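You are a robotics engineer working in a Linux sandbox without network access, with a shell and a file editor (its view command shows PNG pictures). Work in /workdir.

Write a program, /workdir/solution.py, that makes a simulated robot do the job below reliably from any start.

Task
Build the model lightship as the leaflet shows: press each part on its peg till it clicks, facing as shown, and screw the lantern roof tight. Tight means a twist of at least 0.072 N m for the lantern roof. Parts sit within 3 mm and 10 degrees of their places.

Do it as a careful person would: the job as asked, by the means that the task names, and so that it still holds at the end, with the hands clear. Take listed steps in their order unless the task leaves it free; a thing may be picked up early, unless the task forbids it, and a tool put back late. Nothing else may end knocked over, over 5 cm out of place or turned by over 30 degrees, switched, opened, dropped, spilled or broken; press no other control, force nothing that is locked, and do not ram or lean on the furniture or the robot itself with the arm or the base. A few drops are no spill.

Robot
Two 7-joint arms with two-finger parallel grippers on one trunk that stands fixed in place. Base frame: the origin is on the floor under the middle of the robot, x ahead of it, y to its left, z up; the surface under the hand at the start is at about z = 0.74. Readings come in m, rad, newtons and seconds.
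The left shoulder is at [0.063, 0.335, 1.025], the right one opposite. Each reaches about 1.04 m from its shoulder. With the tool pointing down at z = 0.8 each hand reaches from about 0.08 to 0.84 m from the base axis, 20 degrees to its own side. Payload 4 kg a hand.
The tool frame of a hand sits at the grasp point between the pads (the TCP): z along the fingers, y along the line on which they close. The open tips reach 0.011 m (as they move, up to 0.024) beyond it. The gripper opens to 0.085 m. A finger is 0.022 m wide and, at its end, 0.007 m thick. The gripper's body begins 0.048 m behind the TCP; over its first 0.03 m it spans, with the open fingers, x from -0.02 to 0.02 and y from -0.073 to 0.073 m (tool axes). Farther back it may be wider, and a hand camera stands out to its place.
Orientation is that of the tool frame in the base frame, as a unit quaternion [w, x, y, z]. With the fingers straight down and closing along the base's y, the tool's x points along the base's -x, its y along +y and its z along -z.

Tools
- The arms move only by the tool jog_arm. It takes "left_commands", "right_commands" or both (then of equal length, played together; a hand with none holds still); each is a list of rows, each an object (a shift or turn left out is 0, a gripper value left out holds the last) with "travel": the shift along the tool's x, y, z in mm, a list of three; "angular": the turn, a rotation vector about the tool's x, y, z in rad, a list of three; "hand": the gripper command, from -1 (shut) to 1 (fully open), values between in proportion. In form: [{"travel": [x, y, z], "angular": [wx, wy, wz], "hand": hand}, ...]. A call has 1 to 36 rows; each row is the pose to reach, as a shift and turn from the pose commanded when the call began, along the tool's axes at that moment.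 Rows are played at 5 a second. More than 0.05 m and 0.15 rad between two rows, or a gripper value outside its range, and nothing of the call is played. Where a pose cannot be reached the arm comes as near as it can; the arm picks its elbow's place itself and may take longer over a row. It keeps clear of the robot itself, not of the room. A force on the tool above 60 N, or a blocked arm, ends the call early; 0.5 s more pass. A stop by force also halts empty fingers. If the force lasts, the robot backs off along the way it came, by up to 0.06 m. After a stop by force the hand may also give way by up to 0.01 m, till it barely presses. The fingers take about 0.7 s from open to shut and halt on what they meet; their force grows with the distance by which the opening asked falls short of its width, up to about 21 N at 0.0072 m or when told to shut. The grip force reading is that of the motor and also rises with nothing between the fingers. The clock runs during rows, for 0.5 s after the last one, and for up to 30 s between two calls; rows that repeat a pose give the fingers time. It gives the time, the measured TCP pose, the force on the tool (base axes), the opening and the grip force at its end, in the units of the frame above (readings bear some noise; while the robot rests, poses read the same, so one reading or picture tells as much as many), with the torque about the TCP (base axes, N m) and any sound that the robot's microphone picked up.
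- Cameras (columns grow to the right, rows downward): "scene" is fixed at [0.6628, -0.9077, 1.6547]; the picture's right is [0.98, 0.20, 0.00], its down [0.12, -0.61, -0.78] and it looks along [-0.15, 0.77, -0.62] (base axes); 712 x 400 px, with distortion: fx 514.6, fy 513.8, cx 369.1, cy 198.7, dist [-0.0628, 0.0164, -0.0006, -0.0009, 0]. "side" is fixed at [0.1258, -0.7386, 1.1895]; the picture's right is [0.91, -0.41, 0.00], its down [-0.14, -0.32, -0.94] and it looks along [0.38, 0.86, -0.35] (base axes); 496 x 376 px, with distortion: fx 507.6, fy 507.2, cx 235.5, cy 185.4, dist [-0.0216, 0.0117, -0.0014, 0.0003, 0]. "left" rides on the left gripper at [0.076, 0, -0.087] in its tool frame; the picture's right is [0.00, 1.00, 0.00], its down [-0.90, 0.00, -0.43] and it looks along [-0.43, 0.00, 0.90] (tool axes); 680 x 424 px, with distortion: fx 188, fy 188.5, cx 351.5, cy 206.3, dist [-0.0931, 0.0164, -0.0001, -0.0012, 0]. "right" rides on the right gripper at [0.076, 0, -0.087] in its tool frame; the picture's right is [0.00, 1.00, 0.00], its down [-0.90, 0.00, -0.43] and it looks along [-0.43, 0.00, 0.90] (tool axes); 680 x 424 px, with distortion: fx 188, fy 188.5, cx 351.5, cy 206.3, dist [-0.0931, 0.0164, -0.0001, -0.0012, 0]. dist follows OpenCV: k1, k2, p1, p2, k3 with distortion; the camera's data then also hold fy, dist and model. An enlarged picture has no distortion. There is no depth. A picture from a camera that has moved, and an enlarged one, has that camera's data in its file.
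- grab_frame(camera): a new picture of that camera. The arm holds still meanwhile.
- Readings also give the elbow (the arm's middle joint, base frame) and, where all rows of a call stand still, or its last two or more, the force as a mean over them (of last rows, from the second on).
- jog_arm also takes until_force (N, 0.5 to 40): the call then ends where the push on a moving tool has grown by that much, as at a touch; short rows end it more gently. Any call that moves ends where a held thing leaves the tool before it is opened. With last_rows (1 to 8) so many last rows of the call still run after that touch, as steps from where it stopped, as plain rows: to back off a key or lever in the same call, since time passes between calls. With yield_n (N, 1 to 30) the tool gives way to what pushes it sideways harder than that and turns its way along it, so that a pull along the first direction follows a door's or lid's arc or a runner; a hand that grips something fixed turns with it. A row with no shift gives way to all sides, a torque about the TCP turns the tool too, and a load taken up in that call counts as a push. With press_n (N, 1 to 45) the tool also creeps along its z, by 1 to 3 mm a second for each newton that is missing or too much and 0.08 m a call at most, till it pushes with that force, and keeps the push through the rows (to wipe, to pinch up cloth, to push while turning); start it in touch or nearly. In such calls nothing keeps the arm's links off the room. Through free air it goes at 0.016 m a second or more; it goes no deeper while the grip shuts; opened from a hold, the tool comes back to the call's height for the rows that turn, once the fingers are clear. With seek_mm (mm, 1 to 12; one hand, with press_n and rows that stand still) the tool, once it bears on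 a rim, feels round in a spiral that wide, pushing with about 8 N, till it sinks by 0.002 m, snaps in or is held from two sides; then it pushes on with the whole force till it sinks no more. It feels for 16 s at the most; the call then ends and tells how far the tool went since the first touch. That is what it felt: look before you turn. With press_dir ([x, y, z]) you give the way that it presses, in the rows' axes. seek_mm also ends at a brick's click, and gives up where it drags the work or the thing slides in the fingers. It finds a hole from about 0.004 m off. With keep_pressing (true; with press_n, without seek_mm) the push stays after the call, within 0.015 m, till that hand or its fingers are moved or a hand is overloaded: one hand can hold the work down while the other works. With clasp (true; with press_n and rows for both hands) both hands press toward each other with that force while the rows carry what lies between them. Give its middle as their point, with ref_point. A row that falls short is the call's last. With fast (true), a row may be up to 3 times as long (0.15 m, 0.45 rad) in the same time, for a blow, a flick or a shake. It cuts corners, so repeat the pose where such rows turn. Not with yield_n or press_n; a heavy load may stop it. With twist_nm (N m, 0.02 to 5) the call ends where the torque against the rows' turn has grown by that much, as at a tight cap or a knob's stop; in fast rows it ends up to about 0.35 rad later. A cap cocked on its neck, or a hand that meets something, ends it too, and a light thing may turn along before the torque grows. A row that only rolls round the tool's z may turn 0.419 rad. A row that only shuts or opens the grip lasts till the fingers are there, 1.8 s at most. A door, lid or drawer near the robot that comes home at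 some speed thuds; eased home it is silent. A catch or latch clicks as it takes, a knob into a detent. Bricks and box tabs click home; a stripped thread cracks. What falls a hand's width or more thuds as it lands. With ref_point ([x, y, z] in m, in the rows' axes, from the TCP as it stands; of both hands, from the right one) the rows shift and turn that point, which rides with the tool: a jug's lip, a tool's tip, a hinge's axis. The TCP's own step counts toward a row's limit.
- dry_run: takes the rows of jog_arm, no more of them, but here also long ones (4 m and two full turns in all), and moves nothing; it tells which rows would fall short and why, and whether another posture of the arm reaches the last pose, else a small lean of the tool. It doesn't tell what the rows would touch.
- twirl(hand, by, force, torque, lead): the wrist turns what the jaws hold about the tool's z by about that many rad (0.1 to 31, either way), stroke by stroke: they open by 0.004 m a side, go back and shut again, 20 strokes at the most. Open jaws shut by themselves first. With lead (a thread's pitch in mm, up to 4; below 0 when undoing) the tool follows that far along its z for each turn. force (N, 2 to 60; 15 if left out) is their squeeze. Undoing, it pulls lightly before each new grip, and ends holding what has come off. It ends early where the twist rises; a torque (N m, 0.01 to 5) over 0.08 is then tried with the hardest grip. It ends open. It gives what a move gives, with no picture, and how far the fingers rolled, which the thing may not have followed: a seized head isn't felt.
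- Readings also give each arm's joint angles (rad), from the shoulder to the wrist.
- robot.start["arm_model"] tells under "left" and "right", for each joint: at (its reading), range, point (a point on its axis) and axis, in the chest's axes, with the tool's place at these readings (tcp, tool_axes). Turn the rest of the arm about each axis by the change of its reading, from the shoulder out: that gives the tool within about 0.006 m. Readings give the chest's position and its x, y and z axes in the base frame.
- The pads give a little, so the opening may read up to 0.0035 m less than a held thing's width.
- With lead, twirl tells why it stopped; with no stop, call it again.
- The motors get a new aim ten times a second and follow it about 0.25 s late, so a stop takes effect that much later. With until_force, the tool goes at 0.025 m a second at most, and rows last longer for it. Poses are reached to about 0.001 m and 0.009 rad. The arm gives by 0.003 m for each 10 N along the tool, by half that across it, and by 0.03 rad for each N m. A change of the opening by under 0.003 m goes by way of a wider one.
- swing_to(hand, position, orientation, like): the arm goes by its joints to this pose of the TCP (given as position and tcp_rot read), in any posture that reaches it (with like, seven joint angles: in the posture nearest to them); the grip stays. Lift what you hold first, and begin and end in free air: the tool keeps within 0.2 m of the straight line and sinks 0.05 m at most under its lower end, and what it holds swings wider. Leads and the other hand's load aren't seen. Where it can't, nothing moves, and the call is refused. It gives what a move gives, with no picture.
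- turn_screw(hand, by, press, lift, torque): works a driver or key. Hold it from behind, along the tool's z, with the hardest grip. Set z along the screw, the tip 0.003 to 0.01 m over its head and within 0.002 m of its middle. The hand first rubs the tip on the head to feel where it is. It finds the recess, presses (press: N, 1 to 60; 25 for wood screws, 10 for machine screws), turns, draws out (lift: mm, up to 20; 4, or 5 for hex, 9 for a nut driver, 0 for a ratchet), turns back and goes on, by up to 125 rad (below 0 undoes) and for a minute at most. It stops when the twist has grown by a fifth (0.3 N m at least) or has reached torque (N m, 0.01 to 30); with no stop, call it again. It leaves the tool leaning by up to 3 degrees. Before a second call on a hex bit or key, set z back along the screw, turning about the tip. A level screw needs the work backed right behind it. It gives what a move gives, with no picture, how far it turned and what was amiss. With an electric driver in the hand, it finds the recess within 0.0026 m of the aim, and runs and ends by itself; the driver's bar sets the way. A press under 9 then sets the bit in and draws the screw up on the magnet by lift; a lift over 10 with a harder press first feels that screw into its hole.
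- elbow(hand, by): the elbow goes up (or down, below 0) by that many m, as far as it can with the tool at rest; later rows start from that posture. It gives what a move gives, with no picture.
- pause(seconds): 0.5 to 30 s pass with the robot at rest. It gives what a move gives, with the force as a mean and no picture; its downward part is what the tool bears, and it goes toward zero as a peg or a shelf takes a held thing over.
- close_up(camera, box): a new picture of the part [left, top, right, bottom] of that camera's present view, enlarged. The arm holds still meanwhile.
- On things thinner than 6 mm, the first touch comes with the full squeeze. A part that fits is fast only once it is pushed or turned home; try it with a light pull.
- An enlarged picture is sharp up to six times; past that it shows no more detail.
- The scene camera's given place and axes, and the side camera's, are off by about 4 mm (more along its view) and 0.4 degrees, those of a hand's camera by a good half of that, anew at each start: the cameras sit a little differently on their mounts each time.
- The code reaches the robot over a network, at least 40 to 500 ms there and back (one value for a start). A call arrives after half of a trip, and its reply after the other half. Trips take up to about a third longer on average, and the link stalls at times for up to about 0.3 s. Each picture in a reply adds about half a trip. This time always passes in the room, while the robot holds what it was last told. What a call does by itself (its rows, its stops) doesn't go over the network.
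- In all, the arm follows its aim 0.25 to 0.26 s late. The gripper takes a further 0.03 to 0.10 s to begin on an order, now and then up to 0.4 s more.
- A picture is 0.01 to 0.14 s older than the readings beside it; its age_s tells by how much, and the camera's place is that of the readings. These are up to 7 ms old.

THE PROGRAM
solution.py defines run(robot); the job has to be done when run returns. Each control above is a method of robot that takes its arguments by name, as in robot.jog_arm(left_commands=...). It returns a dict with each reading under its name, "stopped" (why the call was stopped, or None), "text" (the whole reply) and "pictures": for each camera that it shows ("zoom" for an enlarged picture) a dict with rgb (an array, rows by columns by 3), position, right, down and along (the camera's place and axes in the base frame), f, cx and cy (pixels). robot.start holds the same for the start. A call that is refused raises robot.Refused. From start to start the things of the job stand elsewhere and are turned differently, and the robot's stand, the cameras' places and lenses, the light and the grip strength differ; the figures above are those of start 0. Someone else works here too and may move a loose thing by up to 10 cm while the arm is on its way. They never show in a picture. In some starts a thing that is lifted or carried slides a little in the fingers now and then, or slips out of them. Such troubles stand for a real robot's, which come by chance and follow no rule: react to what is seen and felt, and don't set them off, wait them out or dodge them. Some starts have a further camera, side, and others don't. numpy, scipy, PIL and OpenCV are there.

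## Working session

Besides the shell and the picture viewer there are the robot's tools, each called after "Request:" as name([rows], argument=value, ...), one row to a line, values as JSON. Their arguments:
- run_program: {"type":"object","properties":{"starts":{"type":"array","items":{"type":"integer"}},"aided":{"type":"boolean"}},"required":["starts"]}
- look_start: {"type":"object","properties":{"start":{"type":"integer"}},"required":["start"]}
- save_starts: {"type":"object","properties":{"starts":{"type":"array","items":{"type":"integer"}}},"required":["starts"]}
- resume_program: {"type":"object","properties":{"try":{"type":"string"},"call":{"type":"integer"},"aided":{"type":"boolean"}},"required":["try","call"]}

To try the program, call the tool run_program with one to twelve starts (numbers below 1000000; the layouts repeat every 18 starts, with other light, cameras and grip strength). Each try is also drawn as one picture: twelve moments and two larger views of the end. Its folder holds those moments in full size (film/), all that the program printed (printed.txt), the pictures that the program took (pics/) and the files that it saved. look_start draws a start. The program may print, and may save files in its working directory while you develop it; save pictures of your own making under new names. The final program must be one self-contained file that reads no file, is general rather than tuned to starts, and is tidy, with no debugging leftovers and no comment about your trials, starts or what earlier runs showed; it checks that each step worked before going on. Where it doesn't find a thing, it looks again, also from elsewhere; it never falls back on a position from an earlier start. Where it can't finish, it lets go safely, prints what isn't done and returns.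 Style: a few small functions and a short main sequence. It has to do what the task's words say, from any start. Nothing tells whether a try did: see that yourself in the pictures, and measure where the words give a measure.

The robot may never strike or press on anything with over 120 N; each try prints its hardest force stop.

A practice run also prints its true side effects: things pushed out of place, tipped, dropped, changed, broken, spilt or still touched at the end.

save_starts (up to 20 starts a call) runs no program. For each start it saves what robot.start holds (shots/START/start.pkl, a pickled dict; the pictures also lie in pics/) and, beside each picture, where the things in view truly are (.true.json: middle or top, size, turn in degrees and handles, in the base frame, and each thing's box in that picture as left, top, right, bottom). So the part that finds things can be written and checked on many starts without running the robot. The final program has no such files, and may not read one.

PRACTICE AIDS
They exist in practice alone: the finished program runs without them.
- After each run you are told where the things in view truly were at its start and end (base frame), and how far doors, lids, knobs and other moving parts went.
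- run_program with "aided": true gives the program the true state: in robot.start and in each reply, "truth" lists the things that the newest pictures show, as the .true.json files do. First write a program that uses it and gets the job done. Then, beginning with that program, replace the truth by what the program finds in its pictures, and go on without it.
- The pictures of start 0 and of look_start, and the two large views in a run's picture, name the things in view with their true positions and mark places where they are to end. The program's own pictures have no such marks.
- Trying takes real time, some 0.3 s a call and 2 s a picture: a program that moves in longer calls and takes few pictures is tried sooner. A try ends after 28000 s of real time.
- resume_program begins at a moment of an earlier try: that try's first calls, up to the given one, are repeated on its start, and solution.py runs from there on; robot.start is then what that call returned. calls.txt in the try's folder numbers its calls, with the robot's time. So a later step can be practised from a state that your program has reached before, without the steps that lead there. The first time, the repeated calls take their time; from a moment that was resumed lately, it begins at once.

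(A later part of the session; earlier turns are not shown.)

```bash
cd /workdir; cat src/g_look.py src/h_work.py src/z_main.py
```

```text
# ---------------------------------------------------------------- looking

LANES = {"left": (0.37, 0.15), "right": (-0.29, -0.07)}
STATIONS = [(0.28, 0), (0.43, 0), (0.57, 0.05), (0.69, 0.2)]


def survey(hand, inward):
    """Pictures of the hand's half of the table from above; the first round also calibrates its camera."""
    pictures, pads = [], []
    for (way, y), k in product(zip((1, -1), LANES[hand.side]), range(len(STATIONS))):
        x, tilt = STATIONS[::way][k]
        if hand.move(pose([x, y - hand.sign * inward, 1.06], pointing(0, tilt))):
            hand.move(hand.home)
        pictures.append(hand.shoot([216, 40, 488, 210]))
        if hand.mount is None and way == 1 and k > 1:
            pads.append(hand.shoot([251, 215, 451, 340]))
    if pads:
        hand.calibrate(pictures, pads)
    hand.move(hand.home)
    hand.unfold()
    return [View(picture, hand.mount, hand.cast) for picture in pictures]


def look_around(hands, scene):
    """Find the ship and the loose parts, from other places after each mishap."""
    park(hands, scene)
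    scene.take_stock([view for hand in hands for view in survey(hand, 0.025 * (scene.mishaps % 3))])
    trace("scene", scene=scene)  #D


def over(part, grasp):
    """The pose from which to look at a part before taking it and after letting it go."""
    tool = part.pose @ grasp.tool
    return raised(tool, max(50 * MM, part.pose[2, 3] + part.shape.high[2] - tool[2, 3] + 35 * MM))


def sight_part(hand, scene, part):
    """Take a close look at a loose part and correct its pose; returns whether it was much as expected."""
    (x, y, z), covers = part.pose[:3, 3], [hand.fingers(), *scene.covers(part)]
    view, found = hand.look(part.box(15 * MM)), []
    for way in {part.kind, *scene.ways(scene.steps[0][0])}:
        odds = scene.odds(way) * (1.1 if way is part.kind else 1)
        finds = search([view], way.shape, stances(way, z), np.array([x, y, 0]), (0, 0),
                       lambda spots: scene.vacant(spots, but=part) | (z > TABLE + 0.01), covers, 2)
        found += [(odds * score * len(seen_edges(view, way.shape, T, covers, 999)) ** 0.5, way, T)
                  for score, T in finds if score > 0.19]
    trace("pre", hand=hand, view=view, part=part, found=found)  #D
    if not found:
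        scene.false_finds.append(part)
        raise Mishap(f"the {part.kind.name} is not where it was")
    _, way, T = max(found, key=itemgetter(0))
    T = min(alike(way, T), key=lambda other: np.linalg.norm(difference(other, part.pose)))
    expected = way is part.kind and np.linalg.norm(difference(T, part.pose) / np.repeat([5 * MM, 0.2], 3)) < 1
    part.kind, part.shape, part.pose = way, way.shape, T
    return expected


def sight_load(hand, view):
    """Correct the pose of the held part; returns whether it sits in the fingers as it did."""
    part, covers, axes = hand.part, [hand.fingers()], upright((0, 0, 0), yaw_of(hand.tool))[:3, :3]
    T = sweep([view], part.shape, part.pose, (4 * MM, MM), 0.1 * bool(part.kind.period), covers, axes)
    T = fit([view], part.shape, T, leeway((1, 1, 0.02), (0.002, 0.002, 0.05 if part.kind.period else 1e-4), axes), covers, MM)
    trace("load", hand=hand, view=view, part=part, T=T, covers=covers)  #D
    shift = np.linalg.norm((T - part.pose)[:3, 3])
    hand.hold(part, T)
    return shift < 1.3 * MM and likeness([view], part.shape, T, covers) > 0.18


def has_swung(hand, view):
    """Whether the held part has swung between the fingers, which shows on tall parts only; if so, correct its pose."""
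    part, covers, axes = hand.part, [hand.fingers()], upright((0, 0, 0), yaw_of(hand.tool))[:3, :3]
    if part.shape.high[2] < 40 * MM:
        return False
    guesses = [sweep([view], part.shape, hand.tool @ pose(turn=(0, swing, 0)) @ hand.held, (10 * MM, MM), 0, covers, axes)
               for swing in np.linspace(-0.48, 0.48, 13)]
    T = max(guesses, key=lambda guess: likeness([view], part.shape, guess, covers))
    T = fit([view], part.shape, T, leeway((1, 1, 0.02), (0.002, 0.05, 1e-4), axes), covers, MM)
    trace("swing", hand=hand, view=view, part=part, T=T, covers=covers)  #D
    swung = np.linalg.norm(difference(T, part.pose)[3:]) > 0.055
    if swung:
        hand.hold(part, T)
    return swung


def sight_peg(view, scene, covers):
    """Where the seat is by the look of its peg alone; the nearer to the expected place, the likelier."""
    seat, peg, shifts = scene.seat(), scene.peg(), lattice(3 * MM, 3 * MM, step=0.3 * MM)
    covers = [*covers, (scene.around_seat(peg=False), raised(seat, -0.6 * MM))]
    scores = match([view], peg, seat, shifts, 0.4 * MM, covers) / (1 + (shifts ** 2).sum(1) / (2.5 * MM) ** 2)
    return fit([view], peg, pose(shifts[scores.argmax()]) @ seat, leeway((0.3, 0.3, 0.02), (1e-4,) * 3), covers, 0.8 * MM)


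def sight_ship(hand, scene, view, covers):
    """Correct the pose of the ship, going by the next peg above all; returns how well the view bears it out."""
    ship, firmness = scene.ship, leeway((2, 2, 0.02), (1e-4, 1e-4, 0.003))
    before = scene.seat()  #D
    rough = sweep([view], ship.shape, ship.pose, (6 * MM, 6 * MM), 0, covers)
    ship.pose = fit([view], ship.shape, rough, firmness, covers, MM)
    score, seat = likeness([view], ship.shape, ship.pose, covers), sight_peg(view, scene, covers)
    trace("ship", hand=hand, view=view, scene=scene, before=before, peg=seat, covers=covers)  #D
    ship.pose = seat @ inverse(scene.seat()) @ ship.pose
    return score


def sight_seated(hand, scene, part):
    """Correct the pose of the ship after a part was put on; returns how well that part shows on its seat."""
    view, covers = hand.look(Thing(part.shape, scene.seat()).box(15 * MM)), [hand.fingers()]
    whole = Shape(*scene.ship.shape.solids, *shifted(part.shape.solids, scene.steps[0][1]))
    rough = sweep([view], whole, scene.ship.pose, (5 * MM, 5 * MM), 0, covers)
    scene.ship.pose = fit([view], whole, rough, leeway((2, 2, 0.02), (1e-4, 1e-4, 0.003)), covers, MM)
    trace("after", hand=hand, view=view, scene=scene, part=part, covers=covers)  #D
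    return likeness([view], part.shape, scene.seat(), [*covers, (scene.ship.shape, scene.ship.pose)])


# ---------------------------------------------------------------- handling parts

# Where to try a part on its peg, in mm toward the camera and across: the camera judges the first less well.
TRIALS = [(0, 0), (0, 0), (0.7, 0), (-0.7, 0), (0, 0.6), (0, -0.6), (1.4, 0), (-1.4, 0), (0, 1.2), (0, -1.2)]


def pick_up(hand, part, grasp):
    tool = part.pose @ grasp.tool
    hand.grasp = grasp
    if hand.move(raised(tool, 0.03), tool, **GENTLY):
        raise Mishap(f"the fingers met something beside the {part.kind.name}")
    hand.settle(tool, within=MM)
    hand.grip(0)
    trace("grip", hand=hand, tool=tool)  #D
    if not grasp.widths[0] < hand.opening < grasp.widths[1]:
        raise Mishap(f"the fingers missed the {part.kind.name}")
    view = hand.look(part.box(5 * MM))
    hand.hold(part, part.pose)
    sight_load(hand, view)
    hand.move(raised(hand.tool, 0.02), step=10 * MM)


def let_go(hand):
    """Open the fingers and draw them off upward."""
    grasp, hand.part, hand.grasp = hand.grasp, None, None
    hand.grip(grasp.opening)
    hand.move(raised(hand.tool, 0.05), step=15 * MM)


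def set_down(hand, scene, goals):
    """Put the held part down on the table, in the handiest of those poses."""
    part, kind = hand.part, scene.steps[0][0]
    for _ in range(2):
        goal = best_stance(hand.grasp, goals, scene.obstacles(part))[1]
        travel(hand, scene, raised(goal, 0.05) @ inverse(hand.held))
        if not has_swung(hand, hand.look(part.box(25 * MM))):
            break
    for _ in range(3):
        hand.move(raised(goal, -8 * MM) @ inverse(hand.held), step=2 * MM, until_force=3)
        trace("down", hand=hand, goal=goal)  #D
        if part.pose[2, 3] < goal[2, 3] + 4 * MM:
            break
    let_go(hand)
    part.pose = upright([*apply(part.pose, part.shape.centre)[:2], TABLE], yaw_of(goal))
    if lean_of(goal) > 0.5:
        part.kind, part.shape = kind, kind.shape


def free_hands(hands, scene):
    """Put down whatever the hands still hold, and draw them off."""
    for hand in hands:
        if hand.part and hand.opening > 2 * MM:
            spot = scene.free_spot(np.array([0.38, 0.12 * hand.sign, TABLE]), hand.part)
            set_down(hand, scene, [upright(spot, yaw) for yaw in YAWS])
        elif hand.grasp:
            scene.parts = [part for part in scene.parts if part is not hand.part]
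            let_go(hand)


def viewpoint(hand, scene, goal):
    """A pose over the seat from which both the held part and its peg can be seen."""
    peg, points = scene.peg(), scene.obstacles(hand.part)
    top = apply(goal, peg.corners[peg.corners[:, 2] > peg.high[2] - 0.1 * MM])
    back = -upright((0, 0, 0), yaw_of(goal @ inverse(hand.held)))[:3, 0]
    poses = [raised(pose(back * behind * MM) @ goal, peg.high[2] + rise * MM)
             for rise, behind in ((20, 0), (32, 0), (32, 15), (45, 30))]
    for T in poses:
        tool = T @ inverse(hand.held)
        if not hand.part.shape.hides(apply(inverse(T), top), (inverse(T) @ tool @ CAMERA)[:3, 3], 3 * MM).any():
            if T is poses[0] or clearance(hand, tool, points) > 8 * MM:
                return tool
    return poses[0] @ inverse(hand.held)


def aim(hand, scene):
    """Bring the held part over its peg and look at the two; returns the part's goal, or None if it needs a new grip."""
    part = hand.part
    for _ in range(3):
        cost, stance = best_stance(hand.grasp, alike(part.kind, scene.seat()), scene.obstacles(part))
        if cost == np.inf:
            return None
        spin = inverse(scene.seat()) @ stance
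        travel(hand, scene, viewpoint(hand, scene, stance))
        view = hand.look(np.vstack([part.box(4 * MM), Thing(scene.peg(), scene.seat()).box(12 * MM)]))
        if has_swung(hand, view) or not sight_load(hand, view):
            print(f"the {part.kind.name} has slid in the fingers")
            return None
        if sight_ship(hand, scene, view, [hand.fingers(), (part.shape, part.pose)]) > 0.3:
            return scene.seat() @ spin
        hand.move(raised(hand.tool, max(scene.skyline(part) + 0.03 - part.pose[2, 3], 0)))
        scene.find_ship([hand.look(scene.ship.box(0.05))], scene.ship.pose, 0.12, 0.8)
    raise Mishap("the ship is not where it was")


def feel_down(hand, goal, top, enough):
    """Lower the held part from one height over its goal to another, trying round about if it catches; returns where it went."""
    ahead = upright((0, 0, 0), yaw_of(hand.tool))[:3, :2]
    for trial in TRIALS:
        spot = pose(ahead @ trial * MM) @ goal
        above = raised(spot, top) @ inverse(hand.held)
        hand.move(pose([*above[:2, 3], max(above[2, 3], hand.tool[2, 3])], above[:3, :3]), above, **GENTLY)
        hand.settle(above, hand.held[:3, 3])
        trace("above", hand=hand, goal=goal, trial=trial)  #D
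        hand.move(raised(above, enough - 2.5 * MM - top), step=0.8 * MM, until_force=6)
        trace("push", hand=hand, goal=goal, force=6)  #D
        if hand.part.pose[2, 3] < goal[2, 3] + enough or "snap" in hand.heard:
            return spot
        hand.move(raised(hand.tool, 2 * MM))
    raise Mishap(f"the {hand.part.kind.name} does not go down its peg")


def press_home(hand):
    """Push the held part on till it clicks, with a fresh grip for each new push."""
    for force in (10, 14, 18, 22):
        hand.move(raised(hand.tool, -12 * MM), step=MM, until_force=force)
        trace("push", hand=hand, goal=None, force=force)  #D
        if hand.heard.endswith("snap"):
            return
        hand.grip(hand.opening + 5 * MM)
        hand.grip(0)
    if "snap" not in hand.heard:
        raise Mishap(f"the {hand.part.kind.name} does not click")


def screw_tight(hand):
    """Set the roof on its thread, take it from as straight above as the arm can, and turn it till it is tight."""
    hand.move(raised(hand.tool, -6 * MM), step=MM, until_force=6)
    rim, hand.part = apply(hand.part.pose, [0, 0, 4.5 * MM]), None
    hand.grip(hand.grasp.opening)
    tools = (pose(rim, pointing(hand.bearing(hand.tool)[0], tilt)) @ pose([0, 0, -0.014]) for tilt in np.arange(0, 0.1, 0.01))
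    hand.move(min(tools, key=lambda tool: max(hand.strain(tool), 0.98)), step=5 * MM)
    trace("plumb", hand=hand)  #D
    for _ in range(4):
        hand.note(hand.robot.twirl(hand=hand.side, by=8 * np.pi, force=15, torque=0.11, lead=0.7))
        trace("twirl", hand=hand)  #D
        if "torque" in (hand.reply["stopped"] or ""):
            return
    print("not done: the lantern roof does not get tight")


def mount(hand, scene):
    """Fit the held part to the ship; returns whether it sits there."""
    part, goal, length = hand.part, aim(hand, scene), scene.peg().high[2]
    if goal is None:
        return False
    hand.heard = ""
    goal = feel_down(hand, goal, length + 1.5 * MM, length - 2.4 * MM)
    if part.kind is ROOF:
        screw_tight(hand)
    elif part.kind in SLIDING:
        feel_down(hand, goal, 8 * MM, 1.3 * MM)
    elif part.kind is DECKHOUSE or part.kind not in CROWNS:
        press_home(hand)
    let_go(hand)
    if sight_seated(hand, scene, part) < 0.12 and "snap" not in hand.heard:
        raise Mishap(f"the {part.kind.name} is not on its seat")
    scene.slack = left_slack(scene.steps[0], hand.heard)
    scene.build(part)
    return True


def left_slack(step, heard):
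    """What still needs pressing after those sounds: a pop is the deckhouse springing loose under one of its parts."""
    if heard.endswith("pop"):
        return STEPS[1]
    return step if step[0] in CROWNS and "snap" not in heard else None


def press_slack(hands, scene):
    """Press with the finger tips on a part that sits on its peg; returns whether all has clicked."""
    kind, spot = scene.slack
    (opening, middle, height), place = CROWNS[kind], scene.ship.pose @ pose(np.multiply(spot, MM))
    crown = replace(kind, grips=((90, opening, middle), (0, opening, middle)), heights=(height + 9,))
    move = plan_move(grasps(crown, hands, spares=[0]), Thing(kind.shape, place, kind), place, alike(kind, place), scene.obstacles())
    if not move.part:
        raise Mishap(f"the {kind.name} is out of reach")
    hand, tool = move.grasp.hand, move.goal @ move.grasp.tool
    park([other for other in hands if other is not hand], scene)
    travel(hand, scene, raised(tool, 0.03), move.grasp.opening)
    hand.heard = ""
    hand.move(tool, **GENTLY)
    for force in (8, 14, 20):
        if not hand.heard:
            hand.move(raised(tool, -20 * MM), step=1.2 * MM, until_force=force)
            trace("tap", hand=hand, tool=tool, force=force)  #D
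    hand.move(raised(hand.tool, 0.04), step=15 * MM)
    if not hand.heard:
        raise Mishap(f"the {kind.name} does not click")
    scene.slack = left_slack(scene.slack, hand.heard)
    return not scene.slack


def fetch_next(hands, scene):
    """Make one move with the next part; returns whether that has mounted it."""
    kind = scene.steps[0][0]
    move = min([Move()] + [plan(hands, scene, part) for part in scene.loose(kind)], key=attrgetter("cost"))
    trace("plan", move=move, scene=scene)  #D
    if not move.part:
        raise Mishap(f"no {kind.name} is in sight and in reach")
    part, hand = move.part, move.grasp.hand
    park([other for other in hands if other is not hand], scene)
    part.pose = move.start
    travel(hand, scene, over(part, move.grasp), move.grasp.opening)
    if not sight_part(hand, scene, part):
        return False
    scene.flops.append(move)  # until it has ended well
    pick_up(hand, part, move.grasp)
    mounted = mount(hand, scene) if move.final else set_down(hand, scene, [move.goal])
    scene.flops.pop()
    return bool(mounted)


# ---------------------------------------------------------------- the job

MOST_MISHAPS = 7


def persist(robot, hands, scene, task, goes):
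    """Give a task several goes, with a fresh look after each mishap; returns whether it got done."""
    for _ in range(goes):
        try:
            free_hands(hands, scene)
            if not scene.known:
                look_around(hands, scene)
            checkpoint(hands, scene)  #D
            if task(hands, scene):
                return True
        except (Mishap, robot.Refused) as mishap:
            print(mishap)
            scene.known, scene.mishaps = False, scene.mishaps + 1
            trace("mishap", hands=hands, scene=scene)  #D
            if scene.mishaps > MOST_MISHAPS:
                break
    return False


def build(robot, hands, scene):
    """Work through the leaflet's steps, and say what is left undone."""
    while scene.steps and persist(robot, hands, scene, fetch_next, 20):
        if scene.slack and not persist(robot, hands, scene, press_slack, 4):
            print(f"not done: the {scene.slack[0].name} has not clicked")
    if scene.steps:
        print("not mounted:", ", ".join(kind.name for kind, _ in scene.steps))


def stand_clear(robot, hands, scene):
    """Put down what the hands hold and take them away from the work."""
    for _ in range(3):
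        with suppress(Mishap, robot.Refused):
            free_hands(hands, scene)
            return park(hands, scene)


def run(robot):
    hands, scene = [Hand(robot, "left"), Hand(robot, "right")], Scene()
    for hand in reversed(hands):
        hand.unfold()
    build(robot, hands, scene)
    stand_clear(robot, hands, scene)
```

```bash
cd /workdir; cat src/c_fit.py harness.py; cat tmp/lab.py; cat lg.sh
```

```text
# ---------------------------------------------------------------- fitting shapes to pictures

# A colour is a stretch of log(red / green), log(yellow / blue) and a range of log brightness.
COLOURS = {
    "black": ((-0.06, 0), (0.02, 0.03), 0, 4.3), "grey": ((0, -0.02), (0.04, 0.12), 4.0, 5.3),
    "white": ((-0.06, 0.02), (0.05, 0.13), 4.3, 6), "brown": ((0, 0), (0.35, 0.6), 0, 4.4),
    "red": ((0.45, 0.3), (1.3, 0.85), 0, 5), "orange": ((0.38, 0.65), (0.69, 1.4), 3.5, 5.2),
    "yellow": ((0.13, 0.58), (0.2, 1.5), 3.3, 5.4), "green": ((-0.42, 0.21), (-1.05, 0.09), 0, 4.5),
    "blue": ((-0.3, -0.42), (-0.6, -0.8), 0, 4.8), "sea": ((-0.12, -0.1), (-0.62, -0.5), 4.0, 5.1),
    "sage": ((-0.2, 0.05), (-0.28, 0.04), 4.0, 5), "tan": ((0.17, 0.52), (0.28, 0.76), 3.4, 4.9),
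    "wood": ((0.12, 0.3), (0.22, 0.52), 4.3, 5.4), "mat": ((-0.26, 0.02), (-0.42, -0.03), 3.7, 4.9),
    "glass": ((-0.14, -0.05), (0.08, 0.22), 3.8, 5.1), "slate": ((-0.11, -0.15), (-0.15, -0.2), 3.9, 4.7)}


class View:
    """An enlarged (undistorted) picture and the pose of the camera that took it."""

    def __init__(self, picture, mount=np.eye(4), cast=(0, 0, 0)):
        u, _, vt = np.linalg.svd(np.array([picture["right"], picture["down"], picture["along"]], float).T)
        self.given = pose(picture["position"], u @ vt)
        self.camera = self.given @ mount
        self.f, self.centre = picture["f"], np.array([picture["cx"], picture["cy"]])
        self.rgb = np.asarray(picture["rgb"])
        self.size = np.array(self.rgb.shape[1::-1])
        smooth = cv2.GaussianBlur(self.rgb.astype(np.float32), (0, 0), 0.9)
        self.tone = cv2.transform(np.sqrt(smooth / 255), np.array([[1 / 3] * 3, [1, -1, 0], [0.4, 0.4, -0.8]]))
        self.chroma = cv2.transform(np.log(smooth + 10), np.array([[1, -1, 0], [0.5, 0.5, -1], [1 / 3] * 3]))
        self.chroma -= np.float32(cast)
        self.layers = {}

    @property
    def eye(self):
        return self.camera[:3, 3]

    def pixels(self, points):
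        q = apply(inverse(self.camera), points)
        return q[..., :2] / np.maximum(q[..., 2:], 1e-4) * self.f + self.centre

    def on_plane(self, pixels, z):
        q = (np.asarray(pixels, float) - self.centre) / self.f
        ray = np.concatenate([q, np.ones_like(q[..., :1])], -1) @ self.camera[:3, :3].T
        return self.eye + ray * ((z - self.eye[2]) / ray[..., 2:])

    def scale(self, point):
        """Pixels to a metre at that point."""
        return self.f / max(apply(inverse(self.camera), point)[2], 0.01)

    def shows(self, pixels, margin=2):
        return ((pixels > margin) & (pixels < self.size - 1 - margin)).all(-1)

    def coloured(self, colour):
        """How like that colour each pixel is, from 0 to 1."""
        a, b, dark, bright = map(np.float32, COLOURS[colour])
        red, yellow, light = cv2.split(self.chroma)
        red, yellow, (dr, dy) = red - a[0], yellow - a[1], b - a
        share = ((red * dr + yellow * dy) / (dr ** 2 + dy ** 2)).clip(0, 1)
        off = (red - share * dr) ** 2 + (yellow - share * dy) ** 2 + (0.4 * (light - light.clip(dark, bright))) ** 2
        return 1 / (1 + (off / 0.1 ** 2) ** 2)

    def layer(self, name, shrink):
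        """A colour's map, or that of the edges' directions (as doubled angles), at a smaller size."""
        if (name, shrink) not in self.layers:
            image = self.tone if name == "edges" else self.coloured(name)
            image = cv2.resize(image, None, fx=1 / shrink, fy=1 / shrink, interpolation=cv2.INTER_AREA)
            if name == "edges":
                x, y = (cv2.Sobel(image, -1, *order, scale=1 / 8) for order in ((1, 0), (0, 1)))
                xx, yy, xy = (x * x).sum(2), (y * y).sum(2), (x * y).sum(2)
                image = cv2.GaussianBlur(np.dstack([xx - yy, 2 * xy]) / (xx + yy + 0.018 ** 2)[..., None], (0, 0), 0.6)
            self.layers[name, shrink] = image
        return self.layers[name, shrink]

    def probe(self, name, points, shifts, grain):
        """That layer at each of the points under each of the shifts."""
        shrink = 2 ** (round(2 * np.log2(max(grain * self.scale(points[0]), 1))) / 2)
        x, y, z = (np.add.outer(a, b, dtype=np.float32) for a, b in zip(
            apply(inverse(self.camera), points).T, self.camera[:3, :3].T @ shifts.T))
        u, v = (c / z * float(self.f / shrink) + float((m + 0.5) / shrink - 0.5) for c, m in zip((x, y), self.centre))
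        return cv2.remap(self.layer(name, shrink), u, v, cv2.INTER_LINEAR)


def sample(image, pixels):
    pixels = pixels.astype(np.float32)
    return cv2.remap(image, pixels[..., 0], pixels[..., 1], cv2.INTER_LINEAR, borderMode=cv2.BORDER_REPLICATE)


def in_sight(view, shape, T, rows, covers, most):
    """Those of the rows (which begin with a point of the shape) that the view shows."""
    rows = thinned(rows[view.shows(view.pixels(apply(T, rows[:, :3])))], 3 * most)
    for cover, place, grow in [(shape, T, -0.15 * MM)] + [(cover, place, 0.5 * MM) for cover, place in covers]:
        rows = rows[~cover.hides(apply(inverse(place) @ T, rows[:, :3]), apply(inverse(place), view.eye), grow)]
    return thinned(rows, most)


def seen_edges(view, shape, T, covers=(), most=500):
    return in_sight(view, shape, T, shape.outline(apply(inverse(T), view.eye)), covers, most)


def drawn(view, edges, T):
    """Those edge points in the base frame, as pixels, and their normals in the picture."""
    points = apply(T, edges[:, :3])
    pixels = view.pixels(points)
    ahead = view.pixels(apply(T, edges[:, :3] + MM * edges[:, 3:])) - pixels
    return points, pixels, ahead[:, ::-1] * [1, -1] / np.linalg.norm(ahead, axis=1, keepdims=True)


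def edge_offsets(view, pixels, normals, reach):
    """How far along each normal the picture's nearest clear edge lies, and how clear it is (0 to 1)."""
    steps = np.arange(-np.ceil(reach) - 2, np.ceil(reach) + 3)
    along = normals[:, None, ::-1] * [1, -1]
    lines = pixels[:, None] + steps[:, None] * normals[:, None]
    tone = sum(sample(view.tone, lines + k * along) for k in (-1.2, 0, 1.2)) / 3
    slope = np.linalg.norm(tone[:, 2:] - tone[:, :-2], axis=2) / 2
    before, here, after = slope[:, :-2], slope[:, 1:-1], slope[:, 2:]
    merit = here / (here + 0.03) * (here >= np.maximum(before, after)) * np.exp(-(steps[2:-2] / reach) ** 2)
    best = np.arange(len(pixels)), merit.argmax(1)
    bend = np.minimum(before[best] - 2 * here[best] + after[best], -1e-9)
    offsets = steps[2:-2][best[1]] + np.clip((before[best] - after[best]) / (2 * bend), -0.5, 0.5)
    return offsets, (merit[best] > 0) * here[best] ** 2 / (here[best] ** 2 + 0.008 ** 2)


def evidence(view, edges, T, reach):
    """Normal equations for the shift and turn that would lay the edges on the picture's, and each edge's weight."""
    if not len(edges):
        return np.zeros((6, 6)), np.zeros(6), np.zeros(0)
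    points, pixels, normals = drawn(view, edges, T)
    scale = view.scale(points.mean(0))
    reach = max(reach * scale, 2.0)
    offsets, clear = edge_offsets(view, pixels, normals, reach)
    weights = clear / (1 + (offsets / (0.45 * reach)) ** 2) ** 2
    q = apply(inverse(view.camera), points)
    pushes = np.c_[normals, -np.sum(normals * q[:, :2] / q[:, 2:], axis=1)] * view.f / q[:, 2:] @ view.camera[:3, :3].T
    J = np.c_[pushes, np.cross(points - T[:3, 3], pushes)]
    noise = max(0.4 * MM * scale, 1.0)
    return J.T * weights @ J / noise ** 2, J.T @ (weights * offsets) / noise ** 2, weights


def difference(T, start):
    return np.r_[T[:3, 3] - start[:3, 3], rotvec(T @ inverse(start))]


def leeway(shift, turn, axes=np.eye(3)):
    """How firmly a pose is known, from its likely shifts (mm) and turns (rad) along those axes."""
    both = np.kron(np.eye(2), axes)
    return both @ np.diag(np.r_[np.multiply(shift, MM), turn] ** -2.0) @ both.T


def standing(turn=0.5):
    return leeway((10, 10, 0.02), (1e-4, 1e-4, turn))


def fit(views, shape, T, firmness, covers=(), reach=1.5 * MM):
    """Move a shape onto the edges in the views."""
    start = T
    for spans in np.geomspace(reach, 0.25 * MM, 9).reshape(3, 3):
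        seen = [seen_edges(view, shape, T, covers) for view in views]
        for span in spans:
            H, g = firmness, firmness @ difference(start, T)
            for view, edges in zip(views, seen):
                more = evidence(view, edges, T, span)
                H, g = H + more[0], g + more[1]
            T = nudged(T, np.linalg.solve(H, g))
    return T


def support(view, shape, T, covers=()):
    """The share of the shape's edges that the view bears out."""
    weights = evidence(view, seen_edges(view, shape, T, covers), T, 0.3 * MM)[2]
    return weights.sum() / max(len(weights), 30)


# ---------------------------------------------------------------- searching pictures for shapes

def edge_match(views, shape, T, shifts, grain, covers):
    """How well the pictures' edges follow the shape's under each shift; edges that all run one way count less."""
    total, count = np.zeros(len(shifts)), 0
    for view in views:
        points, _, normals = drawn(view, seen_edges(view, shape, T, covers, 120), T)
        if len(points):
            a, b = np.float32(normals).T
            doubled, seen = np.c_[a * a - b * b, 2 * a * b], view.probe("edges", points, shifts, grain)
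            agreement = (seen @ doubled[:, :, None]).sum(0)
            total += agreement[:, 0] - 0.6 * np.linalg.norm(seen.sum(0) - agreement * doubled.mean(0), axis=1)
            count += len(points)
    return total.clip(0) / max(count, 30)


def colour_match(views, shape, T, shifts, grain, covers):
    """How much of the shape has its own colour in the pictures under each shift."""
    total, count = np.full(len(shifts), 0.8), 2
    for view in views:
        faces = in_sight(view, shape, T, shape.faces(apply(inverse(T), view.eye)), covers, 60)
        for index in np.unique(faces[:, 6]):
            points = apply(T, faces[faces[:, 6] == index, :3])
            total += view.probe(shape.colours[int(index)], points, shifts, grain).sum(0)
        count += len(faces)
    return total / count


def match(views, shape, T, shifts, grain, covers=(), least_colour=0.0):
    colours = colour_match(views, shape, T, shifts, grain, covers)
    edges = edge_match(views, shape, T, shifts, grain, covers) if colours.max() > least_colour else 0
    return colours * (0.1 + edges)


def lattice(*reaches, step):
    """Points a step apart that reach that far each way along x, y and z."""
    axes = [np.arange(-(reach // step), reach // step + 1) * step for reach in (*reaches, 0)[:3]]
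    return np.stack(np.meshgrid(*axes), -1).reshape(-1, 3)


def sweep(views, shape, T, reach, turn, covers=(), axes=np.eye(3)):
    """The best match within that reach along the axes and that turn about the upright, from coarse to fine."""
    step = max(reach) / 12
    while True:
        step = max(step, 0.5 * MM)
        shifts = lattice(*reach, step=step) @ axes.T
        count = min(int(np.ceil(turn * shape.spread / (2 * step))), 12)
        poses = [nudged(T, np.r_[0, 0, 0, 0, 0, yaw]) for yaw in np.linspace(-turn, turn, 2 * count + 1)]
        scores = np.array([match(views, shape, turned, shifts, 0.7 * step, covers) for turned in poses])
        i, k = np.unravel_index(scores.argmax(), scores.shape)
        T = nudged(poses[i], np.r_[shifts[k], 0, 0, 0])
        if step == 0.5 * MM:
            return T
        reach, turn, step = np.minimum(reach, 2.1 * step), turn / max(count, 2), step / 2.5


def likeness(views, shape, T, covers=()):
    """How well the pictures bear the shape out at that pose."""
    return match(views, shape, T, np.zeros((1, 3)), 0.6 * MM, covers)[0]


def facing_views(views, point):
    """The three views that show the point nearest to their middle."""
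    offsets = np.array([np.abs(view.pixels(point) / view.size - 0.5).max() for view in views])
    return [views[i] for i in np.argsort(offsets)[:3] if offsets[i] < 0.46]


def polish(views, shape, T, reach, turn, covers):
    """The best pose near a rough one, after how well the shape shows there and stands out from its ground."""
    views = facing_views(views, apply(T, shape.middle))
    T = fit(views, shape, sweep(views, shape, T, (reach, reach), turn, covers), standing(turn + 1e-4), covers, MM)
    around = 2.2 * shape.spread * np.array([upright((0, 0, 0), a)[:3, 0] for a in np.arange(8) * np.pi / 4])
    return likeness(views, shape, T, covers) * (1 - colour_match(views, shape, T, around, 2 * MM, covers).mean()), T


def search(views, shape, stances, middle, reach, possible, covers=(), most=5):
    """The likeliest poses of the shape at the possible spots round that middle, each with its likeness.

    Stances are its ways to stand, as poses over the base frame's origin.
    """
    step = shape.grain
    tile, rows = lattice(16.5 * step, 16.5 * step, step=step), []
    for centre in middle + lattice(*np.add(reach, 16 * step), step=33 * step):
        shifts = tile[possible(centre + tile)]
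        seen = facing_views(views, centre + apply(stances[0], shape.middle))[:2]
        for i, stance in enumerate(stances if seen and len(shifts) else ()):
            scores = match(seen, shape, pose(centre) @ stance, shifts, 0.7 * step, covers, least_colour=0.3)
            if i == 0 and scores.max() < 0.03:
                break
            rows += [(scores[k], i, *(centre + shifts[k])) for k in np.argsort(-scores)[:40]]
    rows, found = np.array(sorted(rows, reverse=True)).reshape(-1, 5), []
    while len(rows) and len(found) < most:
        here, guesses = np.linalg.norm(rows[:, 2:] - rows[0, 2:], axis=1) < 0.8 * shape.spread + 5 * MM, []
        for T in (pose(spot) @ stances[int(i)] for _, i, *spot in rows[here]):
            if len(guesses) < 3 and all(np.linalg.norm(difference(T, guess)[3:]) > 0.6 for guess in guesses):
                guesses.append(T)
        turn = 0.3 * (len(stances) > 1)
        found.append(max((polish(views, shape, T, 3 * step, turn, covers) for T in guesses), key=itemgetter(0)))
        rows = rows[~here]
    return sorted(found, key=itemgetter(0), reverse=True)


# ---- development harness
import pickle, time, traceback, os, json, sys
TRACE=[]; CALLS=[]; CTX={'n0':0}
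KINDS={k.name:k for k,_ in STEPS}
def mm(x): return '['+' '.join('%.1f'%v for v in np.ravel(x)*1e3)+']'
def deg(a): return '%.1f'%np.degrees(a)
class Proxy:
    def __init__(s,r): s.r=r; s.start=r.start; s.Refused=r.Refused
    def __getattr__(s,name):
        def call(**kw):
            t0=time.time()
            try: rep=getattr(s.r,name)(**kw); CTX[name]=CTX.get(name,0)+time.time()-t0
            except s.Refused as e: CALLS.append((name,kw,{'refused':str(e)})); print('REFUSED',name,e); raise
            CALLS.append((name,kw,rep)); CTX['t']=rep.get('t',CTX.get('t'))
            if rep.get('truth'): CTX['truth']=rep['truth']
            odd={k:v for k,v in rep.items() if not k.startswith(('left_','right_','left joints','right joints','chest','stopped in row','head pan','hardest','stops so')) and k not in('t','text','stopped','truth','pictures') and v!='snap'}
            st=rep.get('stopped')
            if st and 'as was asked' in st: st=None
            if (odd or st) and name not in('twirl','close_up'): print('   !',ncall(),name,st or '',odd or '')
            return rep
        return call
def ncall(): return CTX['n0']+len(CALLS)
def keyof(k): b=KINDS[k.name]; return k.name if k is b else (k.name,fallen(b).index(k))
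def kindof(n): return KINDS[n] if isinstance(n,str) else fallen(KINDS[n[0]])[n[1]]
def pack(scene):
    return dict(ship=scene.ship.pose,leaflet=scene.leaflet.pose,done=len(STEPS)-len(scene.steps),parts=[(keyof(p.kind),p.pose) for p in scene.parts],racks=[r.pose for r in scene.racks],blocked=scene.blocked,clutter=scene.clutter,slack=scene.slack and STEPS.index(scene.slack),mishaps=scene.mishaps)
def built(n): return Shape(*HULL.solids,*[s for k,p in STEPS[:n] for s in shifted(k.shape.solids,p)])
def unpack(d):
    s=Scene(); s.ship=Thing(built(d['done']),d['ship']); s.leaflet=Thing(LEAFLET,d['leaflet']); s.steps=list(STEPS[d['done']:]); s.known=True; s.mishaps=d.get('mishaps',0)
    s.parts=[Thing(kindof(n).shape,T,kindof(n)) for n,T in d['parts']]; s.racks=[Thing(RACK,T) for T in d['racks']]; s.blocked,s.clutter=b,_=d['blocked'],d['clutter']
    s.wall=((np.arange(len(b))-len(b)//2)*CELL+MIDDLE[1])[b.mean(1)<.6].max(); s.slack=d.get('slack') and STEPS[d['slack']]
    return s
def checkpoint(hands,scene):
    n=len(STEPS)-len(scene.steps)
    TRACE.append(dict(tag='state',call=ncall(),scene=pack(scene),hands=[(h.mount,h.bias,h.cast) for h in hands]))
    if time.time()-CTX['t0']>CTX.get('cap',1e9): CTX['stop']=0; raise KeyboardInterrupt
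    if n>=CTX.get('stop',99) and not scene.slack: raise KeyboardInterrupt
def true_of(kind,T):
    c=[t for t in CTX.get('truth',[]) if t['name'].endswith(kind.name)]
    if not c: return ''
    m=apply(T,kind.shape.middle); t=min(c,key=lambda t:np.linalg.norm(t['centre'][:2]-m[:2]))
    return ' vs true '+mm(m-t['centre'])+(' '+deg(wrap(yaw_of(T)-np.radians(t['yaw']),kind.period)) if kind.period else '')+(f" TILT {t['tilt']}" if t['tilt']>1 else '')
def trace(tag,**k):
    h=k.get('hand'); v=k.get('view'); e=dict(tag=tag,call=ncall()); o=None
    if h is not None:
        e.update(side=h.side,tool=h.tool,opening=h.opening,mount=h.mount,cast=h.cast,held=h.held,t=h.reply['t']); ax=upright((0,0,0),yaw_of(h.tool))[:3,:3]
        F=h.reply[h.side+'_wrist_force']
    if v is not None: e['view']=max(i for i,c in enumerate(CALLS) if c[0]=='close_up')
    if 'part' in k: p=k['part']; e.update(kind=keyof(p.kind),pose=p.pose)
    if 'scene' in k: sc=k['scene']; e.update(ship=sc.ship.pose,done=len(STEPS)-len(sc.steps))
    if tag=='scene':
        e['scene']=pack(sc); want=[kk.name for kk,_ in sc.steps]
        for p in sc.parts: want.remove(p.kind.name)
        o=f"ship {mm(sc.ship.pose[:2,3])} {deg(yaw_of(sc.ship.pose))} wall {sc.wall:.3f} missing {want} fallen {[(keyof(p.kind),mm(p.pose[:3,3])) for p in sc.parts if p.kind.lean or p.pose[2,3]>.75]} t {CTX['t']} real {time.time()-CTX['t0']:.0f}"
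    elif tag=='plan':
        m=k['move']; g=m.grasp; n=len(STEPS)-len(sc.steps)
        print(f'== {n} {sc.steps[0][0].name} call {ncall()} t {CTX.get("t")} real {time.time()-CTX["t0"]:.0f}',*([] if g is None else [g.hand.side,'final' if m.final else 'RELAY',f'cost {m.cost:.1f} tilt {deg(np.pi-lean_of(g.tool))} w {mm([g.widths[1]-.004,g.opening])} head',deg(yaw_of(m.start@g.tool)),deg(yaw_of(m.goal@g.tool)),'at',mm(m.start[:2,3])]))
        if g: e.update(grasp=g.tool,start=m.start,goal=m.goal,final=m.final)
    elif tag=='pre':
        f=sorted(k['found'],key=lambda x:-x[0]); e['found']=[(s,T) for s,w,T in f]; e['ways']=[keyof(w) for s,w,T in f]
        o=' '.join('%.1f%s'%(s,'(way %d)'%keyof(w)[1] if w.lean else '') for s,w,_ in f[:4])+(f" d {mm((f[0][2]-p.pose)[:2,3])} {deg(wrap(yaw_of(f[0][2])-yaw_of(p.pose),p.kind.period or 1e-6))}{true_of(f[0][1],f[0][2])}" if f else '')
    elif tag=='grip': o=f"{mm(h.opening)} off {mm(difference(h.tool,k['tool'])[:3]@ax)} F {F}"
    elif tag=='load':
        T=e['T']=k['T']; o=f"d {mm((T-p.pose)[:3,3]@ax)} {mm(difference(T,p.pose)[3:]@ax)} like {likeness([v],p.shape,T,k['covers']):.2f} open {mm(h.opening)}{true_of(p.kind,T)}"
    elif tag=='ship':
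        e['peg']=k['peg']; cov=k['covers']
        o=f"d {mm((sc.seat()-k['before'])[:2,3])} like {likeness([v],sc.ship.shape,sc.ship.pose,cov):.2f} peg {mm((k['peg']-sc.seat())[:3,3]@ax)} sup {support(v,sc.peg(),k['peg'],cov+[(sc.around_seat(False),sc.seat())]):.2f}"
    elif tag=='located': o='%.2f'%likeness(k['views'],sc.ship.shape,k['T'])
    elif tag=='finds':
        f=sorted(k['finds'],key=lambda x:-x[0]); e['finds']=[(s,keyof(p.kind),p.pose) for s,p in f]
        if f and (f[0][0]<.2 or any(p.kind.lean for _,p in f)): o=' '.join(f'{s:.2f} {keyof(p.kind)} {mm(p.pose[:3,3])}' for s,p in f[:4])
    elif tag=='tuck': o=f"elbow y {k['top'][1]+k['aside'][1]:.3f} -> {h.reply[h.side+'_elbow'][1]:.3f} call {ncall()}"
    elif tag=='swing':
        T=e['T']=k['T']; o=f"d {mm((T-p.pose)[:3,3]@ax)} {deg((difference(T,p.pose)[3:]@ax)[1])} like {likeness([v],p.shape,T,k['covers']):.2f}"
    elif tag=='tap': o=f"{k['force']} {h.side} tilt {deg(np.pi-lean_of(h.tool))} {mm((h.tool-k['tool'])[:3,3]@ax)} F {F} {h.heard}"
    elif tag in('above','push','down'):
        if k['goal'] is None: k['goal']=CTX['goal']
        CTX['goal']=k['goal']; e.update(goal=k['goal'],pose=h.part.pose,F=F); o=f"{k.get('trial',k.get('force'))} {mm((h.part.pose-k['goal'])[:3,3]@ax)} F {F} {'' if h.reply['stopped'] or tag=='above' else 'free'} {h.heard}"
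    elif tag=='plumb': o=f'tilt {deg(np.pi-lean_of(h.tool))} strain {h.strain(h.tool):.2f} {h.reply[h.side+"_joint angles"]}'
    elif tag=='twirl': o=f"z {mm(h.tool[2,3]-TABLE)} M {h.reply[h.side+'_moment']} {({a:b for a,b in h.reply.items() if a in('fingers rolled','strokes','heard','stopped')})}"
    elif tag=='after':
        cov=k['covers']+[(sc.ship.shape,sc.ship.pose)]; T=fit([v],p.shape,sweep([v],p.shape,sc.seat(),(1e-4,1e-4,8*MM),0,cov),leeway((.1,.1,2),(1e-4,1e-4,.1)),cov,MM)
        o=f"like {likeness([v],p.shape,sc.seat(),cov):.2f} dz {mm((T-sc.seat())[2,3])} {likeness([v],p.shape,T,cov):.2f}{true_of(p.kind,sc.seat())}"
    TRACE.append(e)
    if o is not None: print('  ',tag,o)
    if tag=='mishap' and sc.mishaps>CTX.get('halt',99): raise KeyboardInterrupt
_run=run
def run(robot):
    CTX['t0']=time.time(); robot=Proxy(robot)
    try:
        if os.path.exists('/workdir/cfg.json'): CTX.update(json.load(open('/workdir/cfg.json')))
        CTX['start']=os.path.basename(os.getcwd()); CTX['robot']=robot
        if 'lab' in CTX: exec(open('/workdir/tmp/lab.py').read(),globals())
        if robot.start.get('t',1)>0:
            d=pickle.load(open(f"/workdir/runs/{CTX['try']}/trace.pkl",'rb')); st=[e for e in d['trace'] if e['tag']=='state' and e['call']<=CTX['call']][-1]; CTX['d']=d
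            CTX['n0']=CTX['call']; now=robot.pause(seconds=0.5); robot.start={**d['start'],**{k:v for k,v in now.items() if k!='pictures'}}
            hands=[Hand(robot,'left'),Hand(robot,'right')]
            for h,(m,b,c) in zip(hands,st['hands']): h.mount,h.bias,h.cast=m,b,c
            scene=unpack(st['scene'])
            if 'exp' in CTX: exec(open(CTX['exp']).read(),globals()); experiment(robot,hands,scene)
            else: build(robot,hands,scene); stand_clear(robot,hands,scene)
        else: _run(robot)
    except KeyboardInterrupt: print('halted')
    except Exception: print(traceback.format_exc())
    pickle.dump(dict(trace=TRACE,calls=CALLS,start=dict(robot.start)),open('trace.pkl','wb')); print('calls',ncall(),'t',CTX.get('t'),'real',round(time.time()-CTX['t0']),'cpu',round(time.process_time()),{k:round(CTX.get(k,0)) for k in('jog_arm','close_up','pause','twirl','swing_to','elbow')},'max elbow y',max(r['left_elbow'][1] for _,_,r in CALLS if 'left_elbow' in r))
# drop lab: let go of the chosen parts in mid-carry
LAB=dict(done=set(),armed=False,rng=np.random.default_rng(int(abs(time.time()*1e3))%10**6))
import fcntl
with open('/workdir/tmp/labturn','a+') as f_:
    fcntl.flock(f_,fcntl.LOCK_EX); f_.seek(0); turn_=len(f_.read()); f_.write('x')
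order_=CTX['lab'][turn_%len(CTX['lab'])]; all_=list(STEPS); STEPS[:]=[all_[abs(i)] for i in order_]+[s for i,s in enumerate(all_) if i not in map(abs,order_)]
CTX['drop']=[k for k,i in enumerate(order_) if i>=0]; CTX['stop']=len(order_); print('ORDER',order_)
_travel,_play,_finds,_find_parts,_persist=travel,Hand.play,Scene.finds,Scene.find_parts,persist
def travel(hand,scene,target,opening=None):
    n=len(STEPS)-len(scene.steps)
    LAB['armed']=bool(hand.part) and n in CTX['drop'] and n not in LAB['done']; LAB['n']=n
    try: _travel(hand,scene,target,opening)
    finally: LAB['armed']=False
def play(h,poses,opening=None,**o):
    if LAB['armed'] and not o and len(poses)>2 and np.linalg.norm((poses[-1]-h.tool)[:2,3])>.03:
        k=int(LAB['rng'].integers(0,len(poses)-1)); steps=[inverse(h.tool)@T for T in poses[:k+3]]; wide=2*(h.opening+.012)/FULL_OPENING-1
        rows=[{"travel":(T[:3,3]/MM).tolist(),"angular":rotvec(T).tolist(),**({'hand':float(wide)} if i>=k else {})} for i,T in enumerate(steps)]
        LAB['done'].add(LAB['n']); LAB['armed']=False; print('DROP at',mm((poses[k]@h.held)[:3,3]-[0,0,TABLE]))
        h.note(h.robot.jog_arm(**{h.side+'_commands':rows})); h.grip(0)
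    return _play(h,poses,opening,**o)
Hand.play=play
def find_parts(s,views): s.old=list(s.parts); _find_parts(s,views)
_search=search
def search(views,shape,stances,middle,reach,possible,*a,**k):
    near=LAB.get('near')
    return _search(views,shape,stances,middle,reach,possible if near is None else lambda sp:possible(sp)&(cKDTree(near).query(sp[:,:2])[0]<.05),*a,**k)
def finds(s,views,kind,count):
    tr={(t['name'],*t['centre'],t['tilt']) for c in [c for c in CALLS if c[0]=='close_up'][-16:] for t in c[2].get('truth',[]) or [] if t['name'].endswith(kind.name)}
    if kind is s.steps[0][0] and s.mishaps: print('   TRUE',[(mm(t[1:4]),t[4]) for t in tr])
    LAB['near']=np.array([t[1:3] for t in tr]) if tr and kind is not MAST else None
    try: return _finds(s,views,kind,count)
    finally: LAB['near']=None
Scene.find_parts,Scene.finds=find_parts,finds
def persist(robot,hands,scene,task,goes):
    try:
        if _persist(robot,hands,scene,task,goes): return True
    except KeyboardInterrupt:
        if len(STEPS)-len(scene.steps)>=CTX.get('stop',99): raise
    free_hands(hands,scene); kind=scene.steps[0][0]; print('LOST',kind.name); scene.mishaps=0; scene.slack=None; scene.known=True
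    del scene.steps[0]
    if kind in(TOWER,GALLERY,SLEEVE): return False
    return True
for f in runs/$1_start*/printed.txt; do echo "######## $f"; grep -v "^   \(pre\|grip\|load\|swing\|ship\|above (0, 0)\|push 6 .*free $\|after\|push 10 .*snap$\|located\|tap 8 .*snap$\|plumb\)" $f | grep -B1 -v "^== .* final" | grep -v "^--" | cut -c1-${2:-170}; done
```

```bash
cd /workdir; ls runs | tail -12; python tmp/c1.py 027_start32 0 0-8 2>&1 | cut -c1-600 | head -40; cat tmp/c1.py; cat tmp/u1.py; ls shots | tr '\n' ' '
```

```text
024_start54
024_start56
024_start58
024_start61
025_start62
025_start63
025_start64
025_start65
026_start30
026_start31
027_start32
027_start33
1 swing_to 0 pos [0.4636, 0.2839, 1.0614] q [2.351, -0.787, 1.395, 1.566, 0.78, 1.698, 2.239] F [0.3, 0.2, 0.0] elb [0.2736, 0.5309, 1.3249]   
2 swing_to 0 pos [0.4527, 0.293, 1.0858] q [2.225, -0.672, 1.403, 1.569, 0.667, 1.628, 2.204] F [0.4, 0.5, 0.2] elb [0.2256, 0.5264, 1.3586] stopped (left hand): the arm was blocked (upper arm on somet  
3 jog_arm 21 pos [0.3074, 0.357, 1.0653] q [1.035, -0.304, 0.866, 1.95, 0.227, 1.384, 0.248] F [0.2, 0.0, 0.8] elb [0.0037, 0.4381, 1.4274]  [6. 4. 1.] [-0.    0.   -0.12]
4 jog_arm 5 pos [0.2805, 0.3701, 1.0591] q [0.833, -0.326, 0.721, 2.009, 0.218, 1.386, -0.18] F [0.4, 0.3, -0.4] elb [-0.0245, 0.4304, 1.4256]  [-8. -0.  2.] [ 0.   -0.01 -0.12]
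5 close_up 
6 jog_arm 5 pos [0.4292, 0.3692, 1.0592] q [0.749, 0.225, 1.07, 1.67, -0.199, 1.368, 0.353] F [-0.5, 0.9, 0.2] elb [0.1403, 0.2667, 1.4347]  [37.  0. -0.] [-0. -0.  0.]
7 close_up 
8 jog_arm 5 pos [0.5698, 0.37, 1.0598] q [0.445, 0.559, 0.962, 1.253, -0.469, 1.504, 0.447] F [0.4, 0.6, -0.4] elb [0.2691, 0.2377, 1.3802]  [35. -0. -0.] [-0.    0.01 -0.  ]
import pickle,sys,numpy as np
d=pickle.load(open(f'runs/{sys.argv[1]}/trace.pkl','rb'))
n0=int(sys.argv[2].strip('R')); S='right' if 'R' in sys.argv[2] else 'left'
for i,(n,kw,r) in enumerate(d['calls']):
    c=i+1+n0
    if any(int(a)<=c<=int(b) for a,b in (x.split('-') for x in sys.argv[3:])):
        if S+'_position' not in r: print(c,n,str(r)[:100] if n!='close_up' else ''); continue
        rows=kw.get('left_commands') or kw.get('right_commands') or []
        print(c,n,len(rows),'pos',r[S+'_position'],'q',r[S+'_joint angles'],'F',r[S+'_wrist_force'],'elb',r[S+'_elbow'],(r['stopped'] or '')[:60], np.round(rows[0]['travel']) if rows else '',np.round(rows[0]['angular'],2) if rows else '')
exec(open('dev.py').read())
d=TR('027_start32')
s=d['start']; print({k:s[k] for k in s if k.startswith('left_') or k.startswith('chest')})
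for n,a,r in d['calls'][:4]: print(n,{k:v for k,v in a.items() if 'comm' not in k},{k:r[k] for k in('t','left_position','left_joint angles','left_elbow','stopped')})
print(d['calls'][1][2]['text'][:900])
print(s['arm_model']['left']['range'])
for f in sorted(glob.glob('shots/*/start.pkl'),key=lambda f:int(f.split('/')[1])):
    s=L(f); print(f[6:9],s['left_position'],s['left_joint angles'],s['left_elbow'],'|',s['right_joint angles'],s['chest position'])
for f in sorted(glob.glob('runs/02[14567]*/trace.pkl')):
    d=L(f); s=d['start']; r=d['calls'][1][2]; print(f[5:16],s['left_position'],s['left_joint angles'],s['left_elbow'],'->',r['left_joint angles'],r['t']-d['calls'][0][2]['t'])
0 1 10 11 12 13 14 15 16 17 2 3 4 5 6 7 8 9 
```

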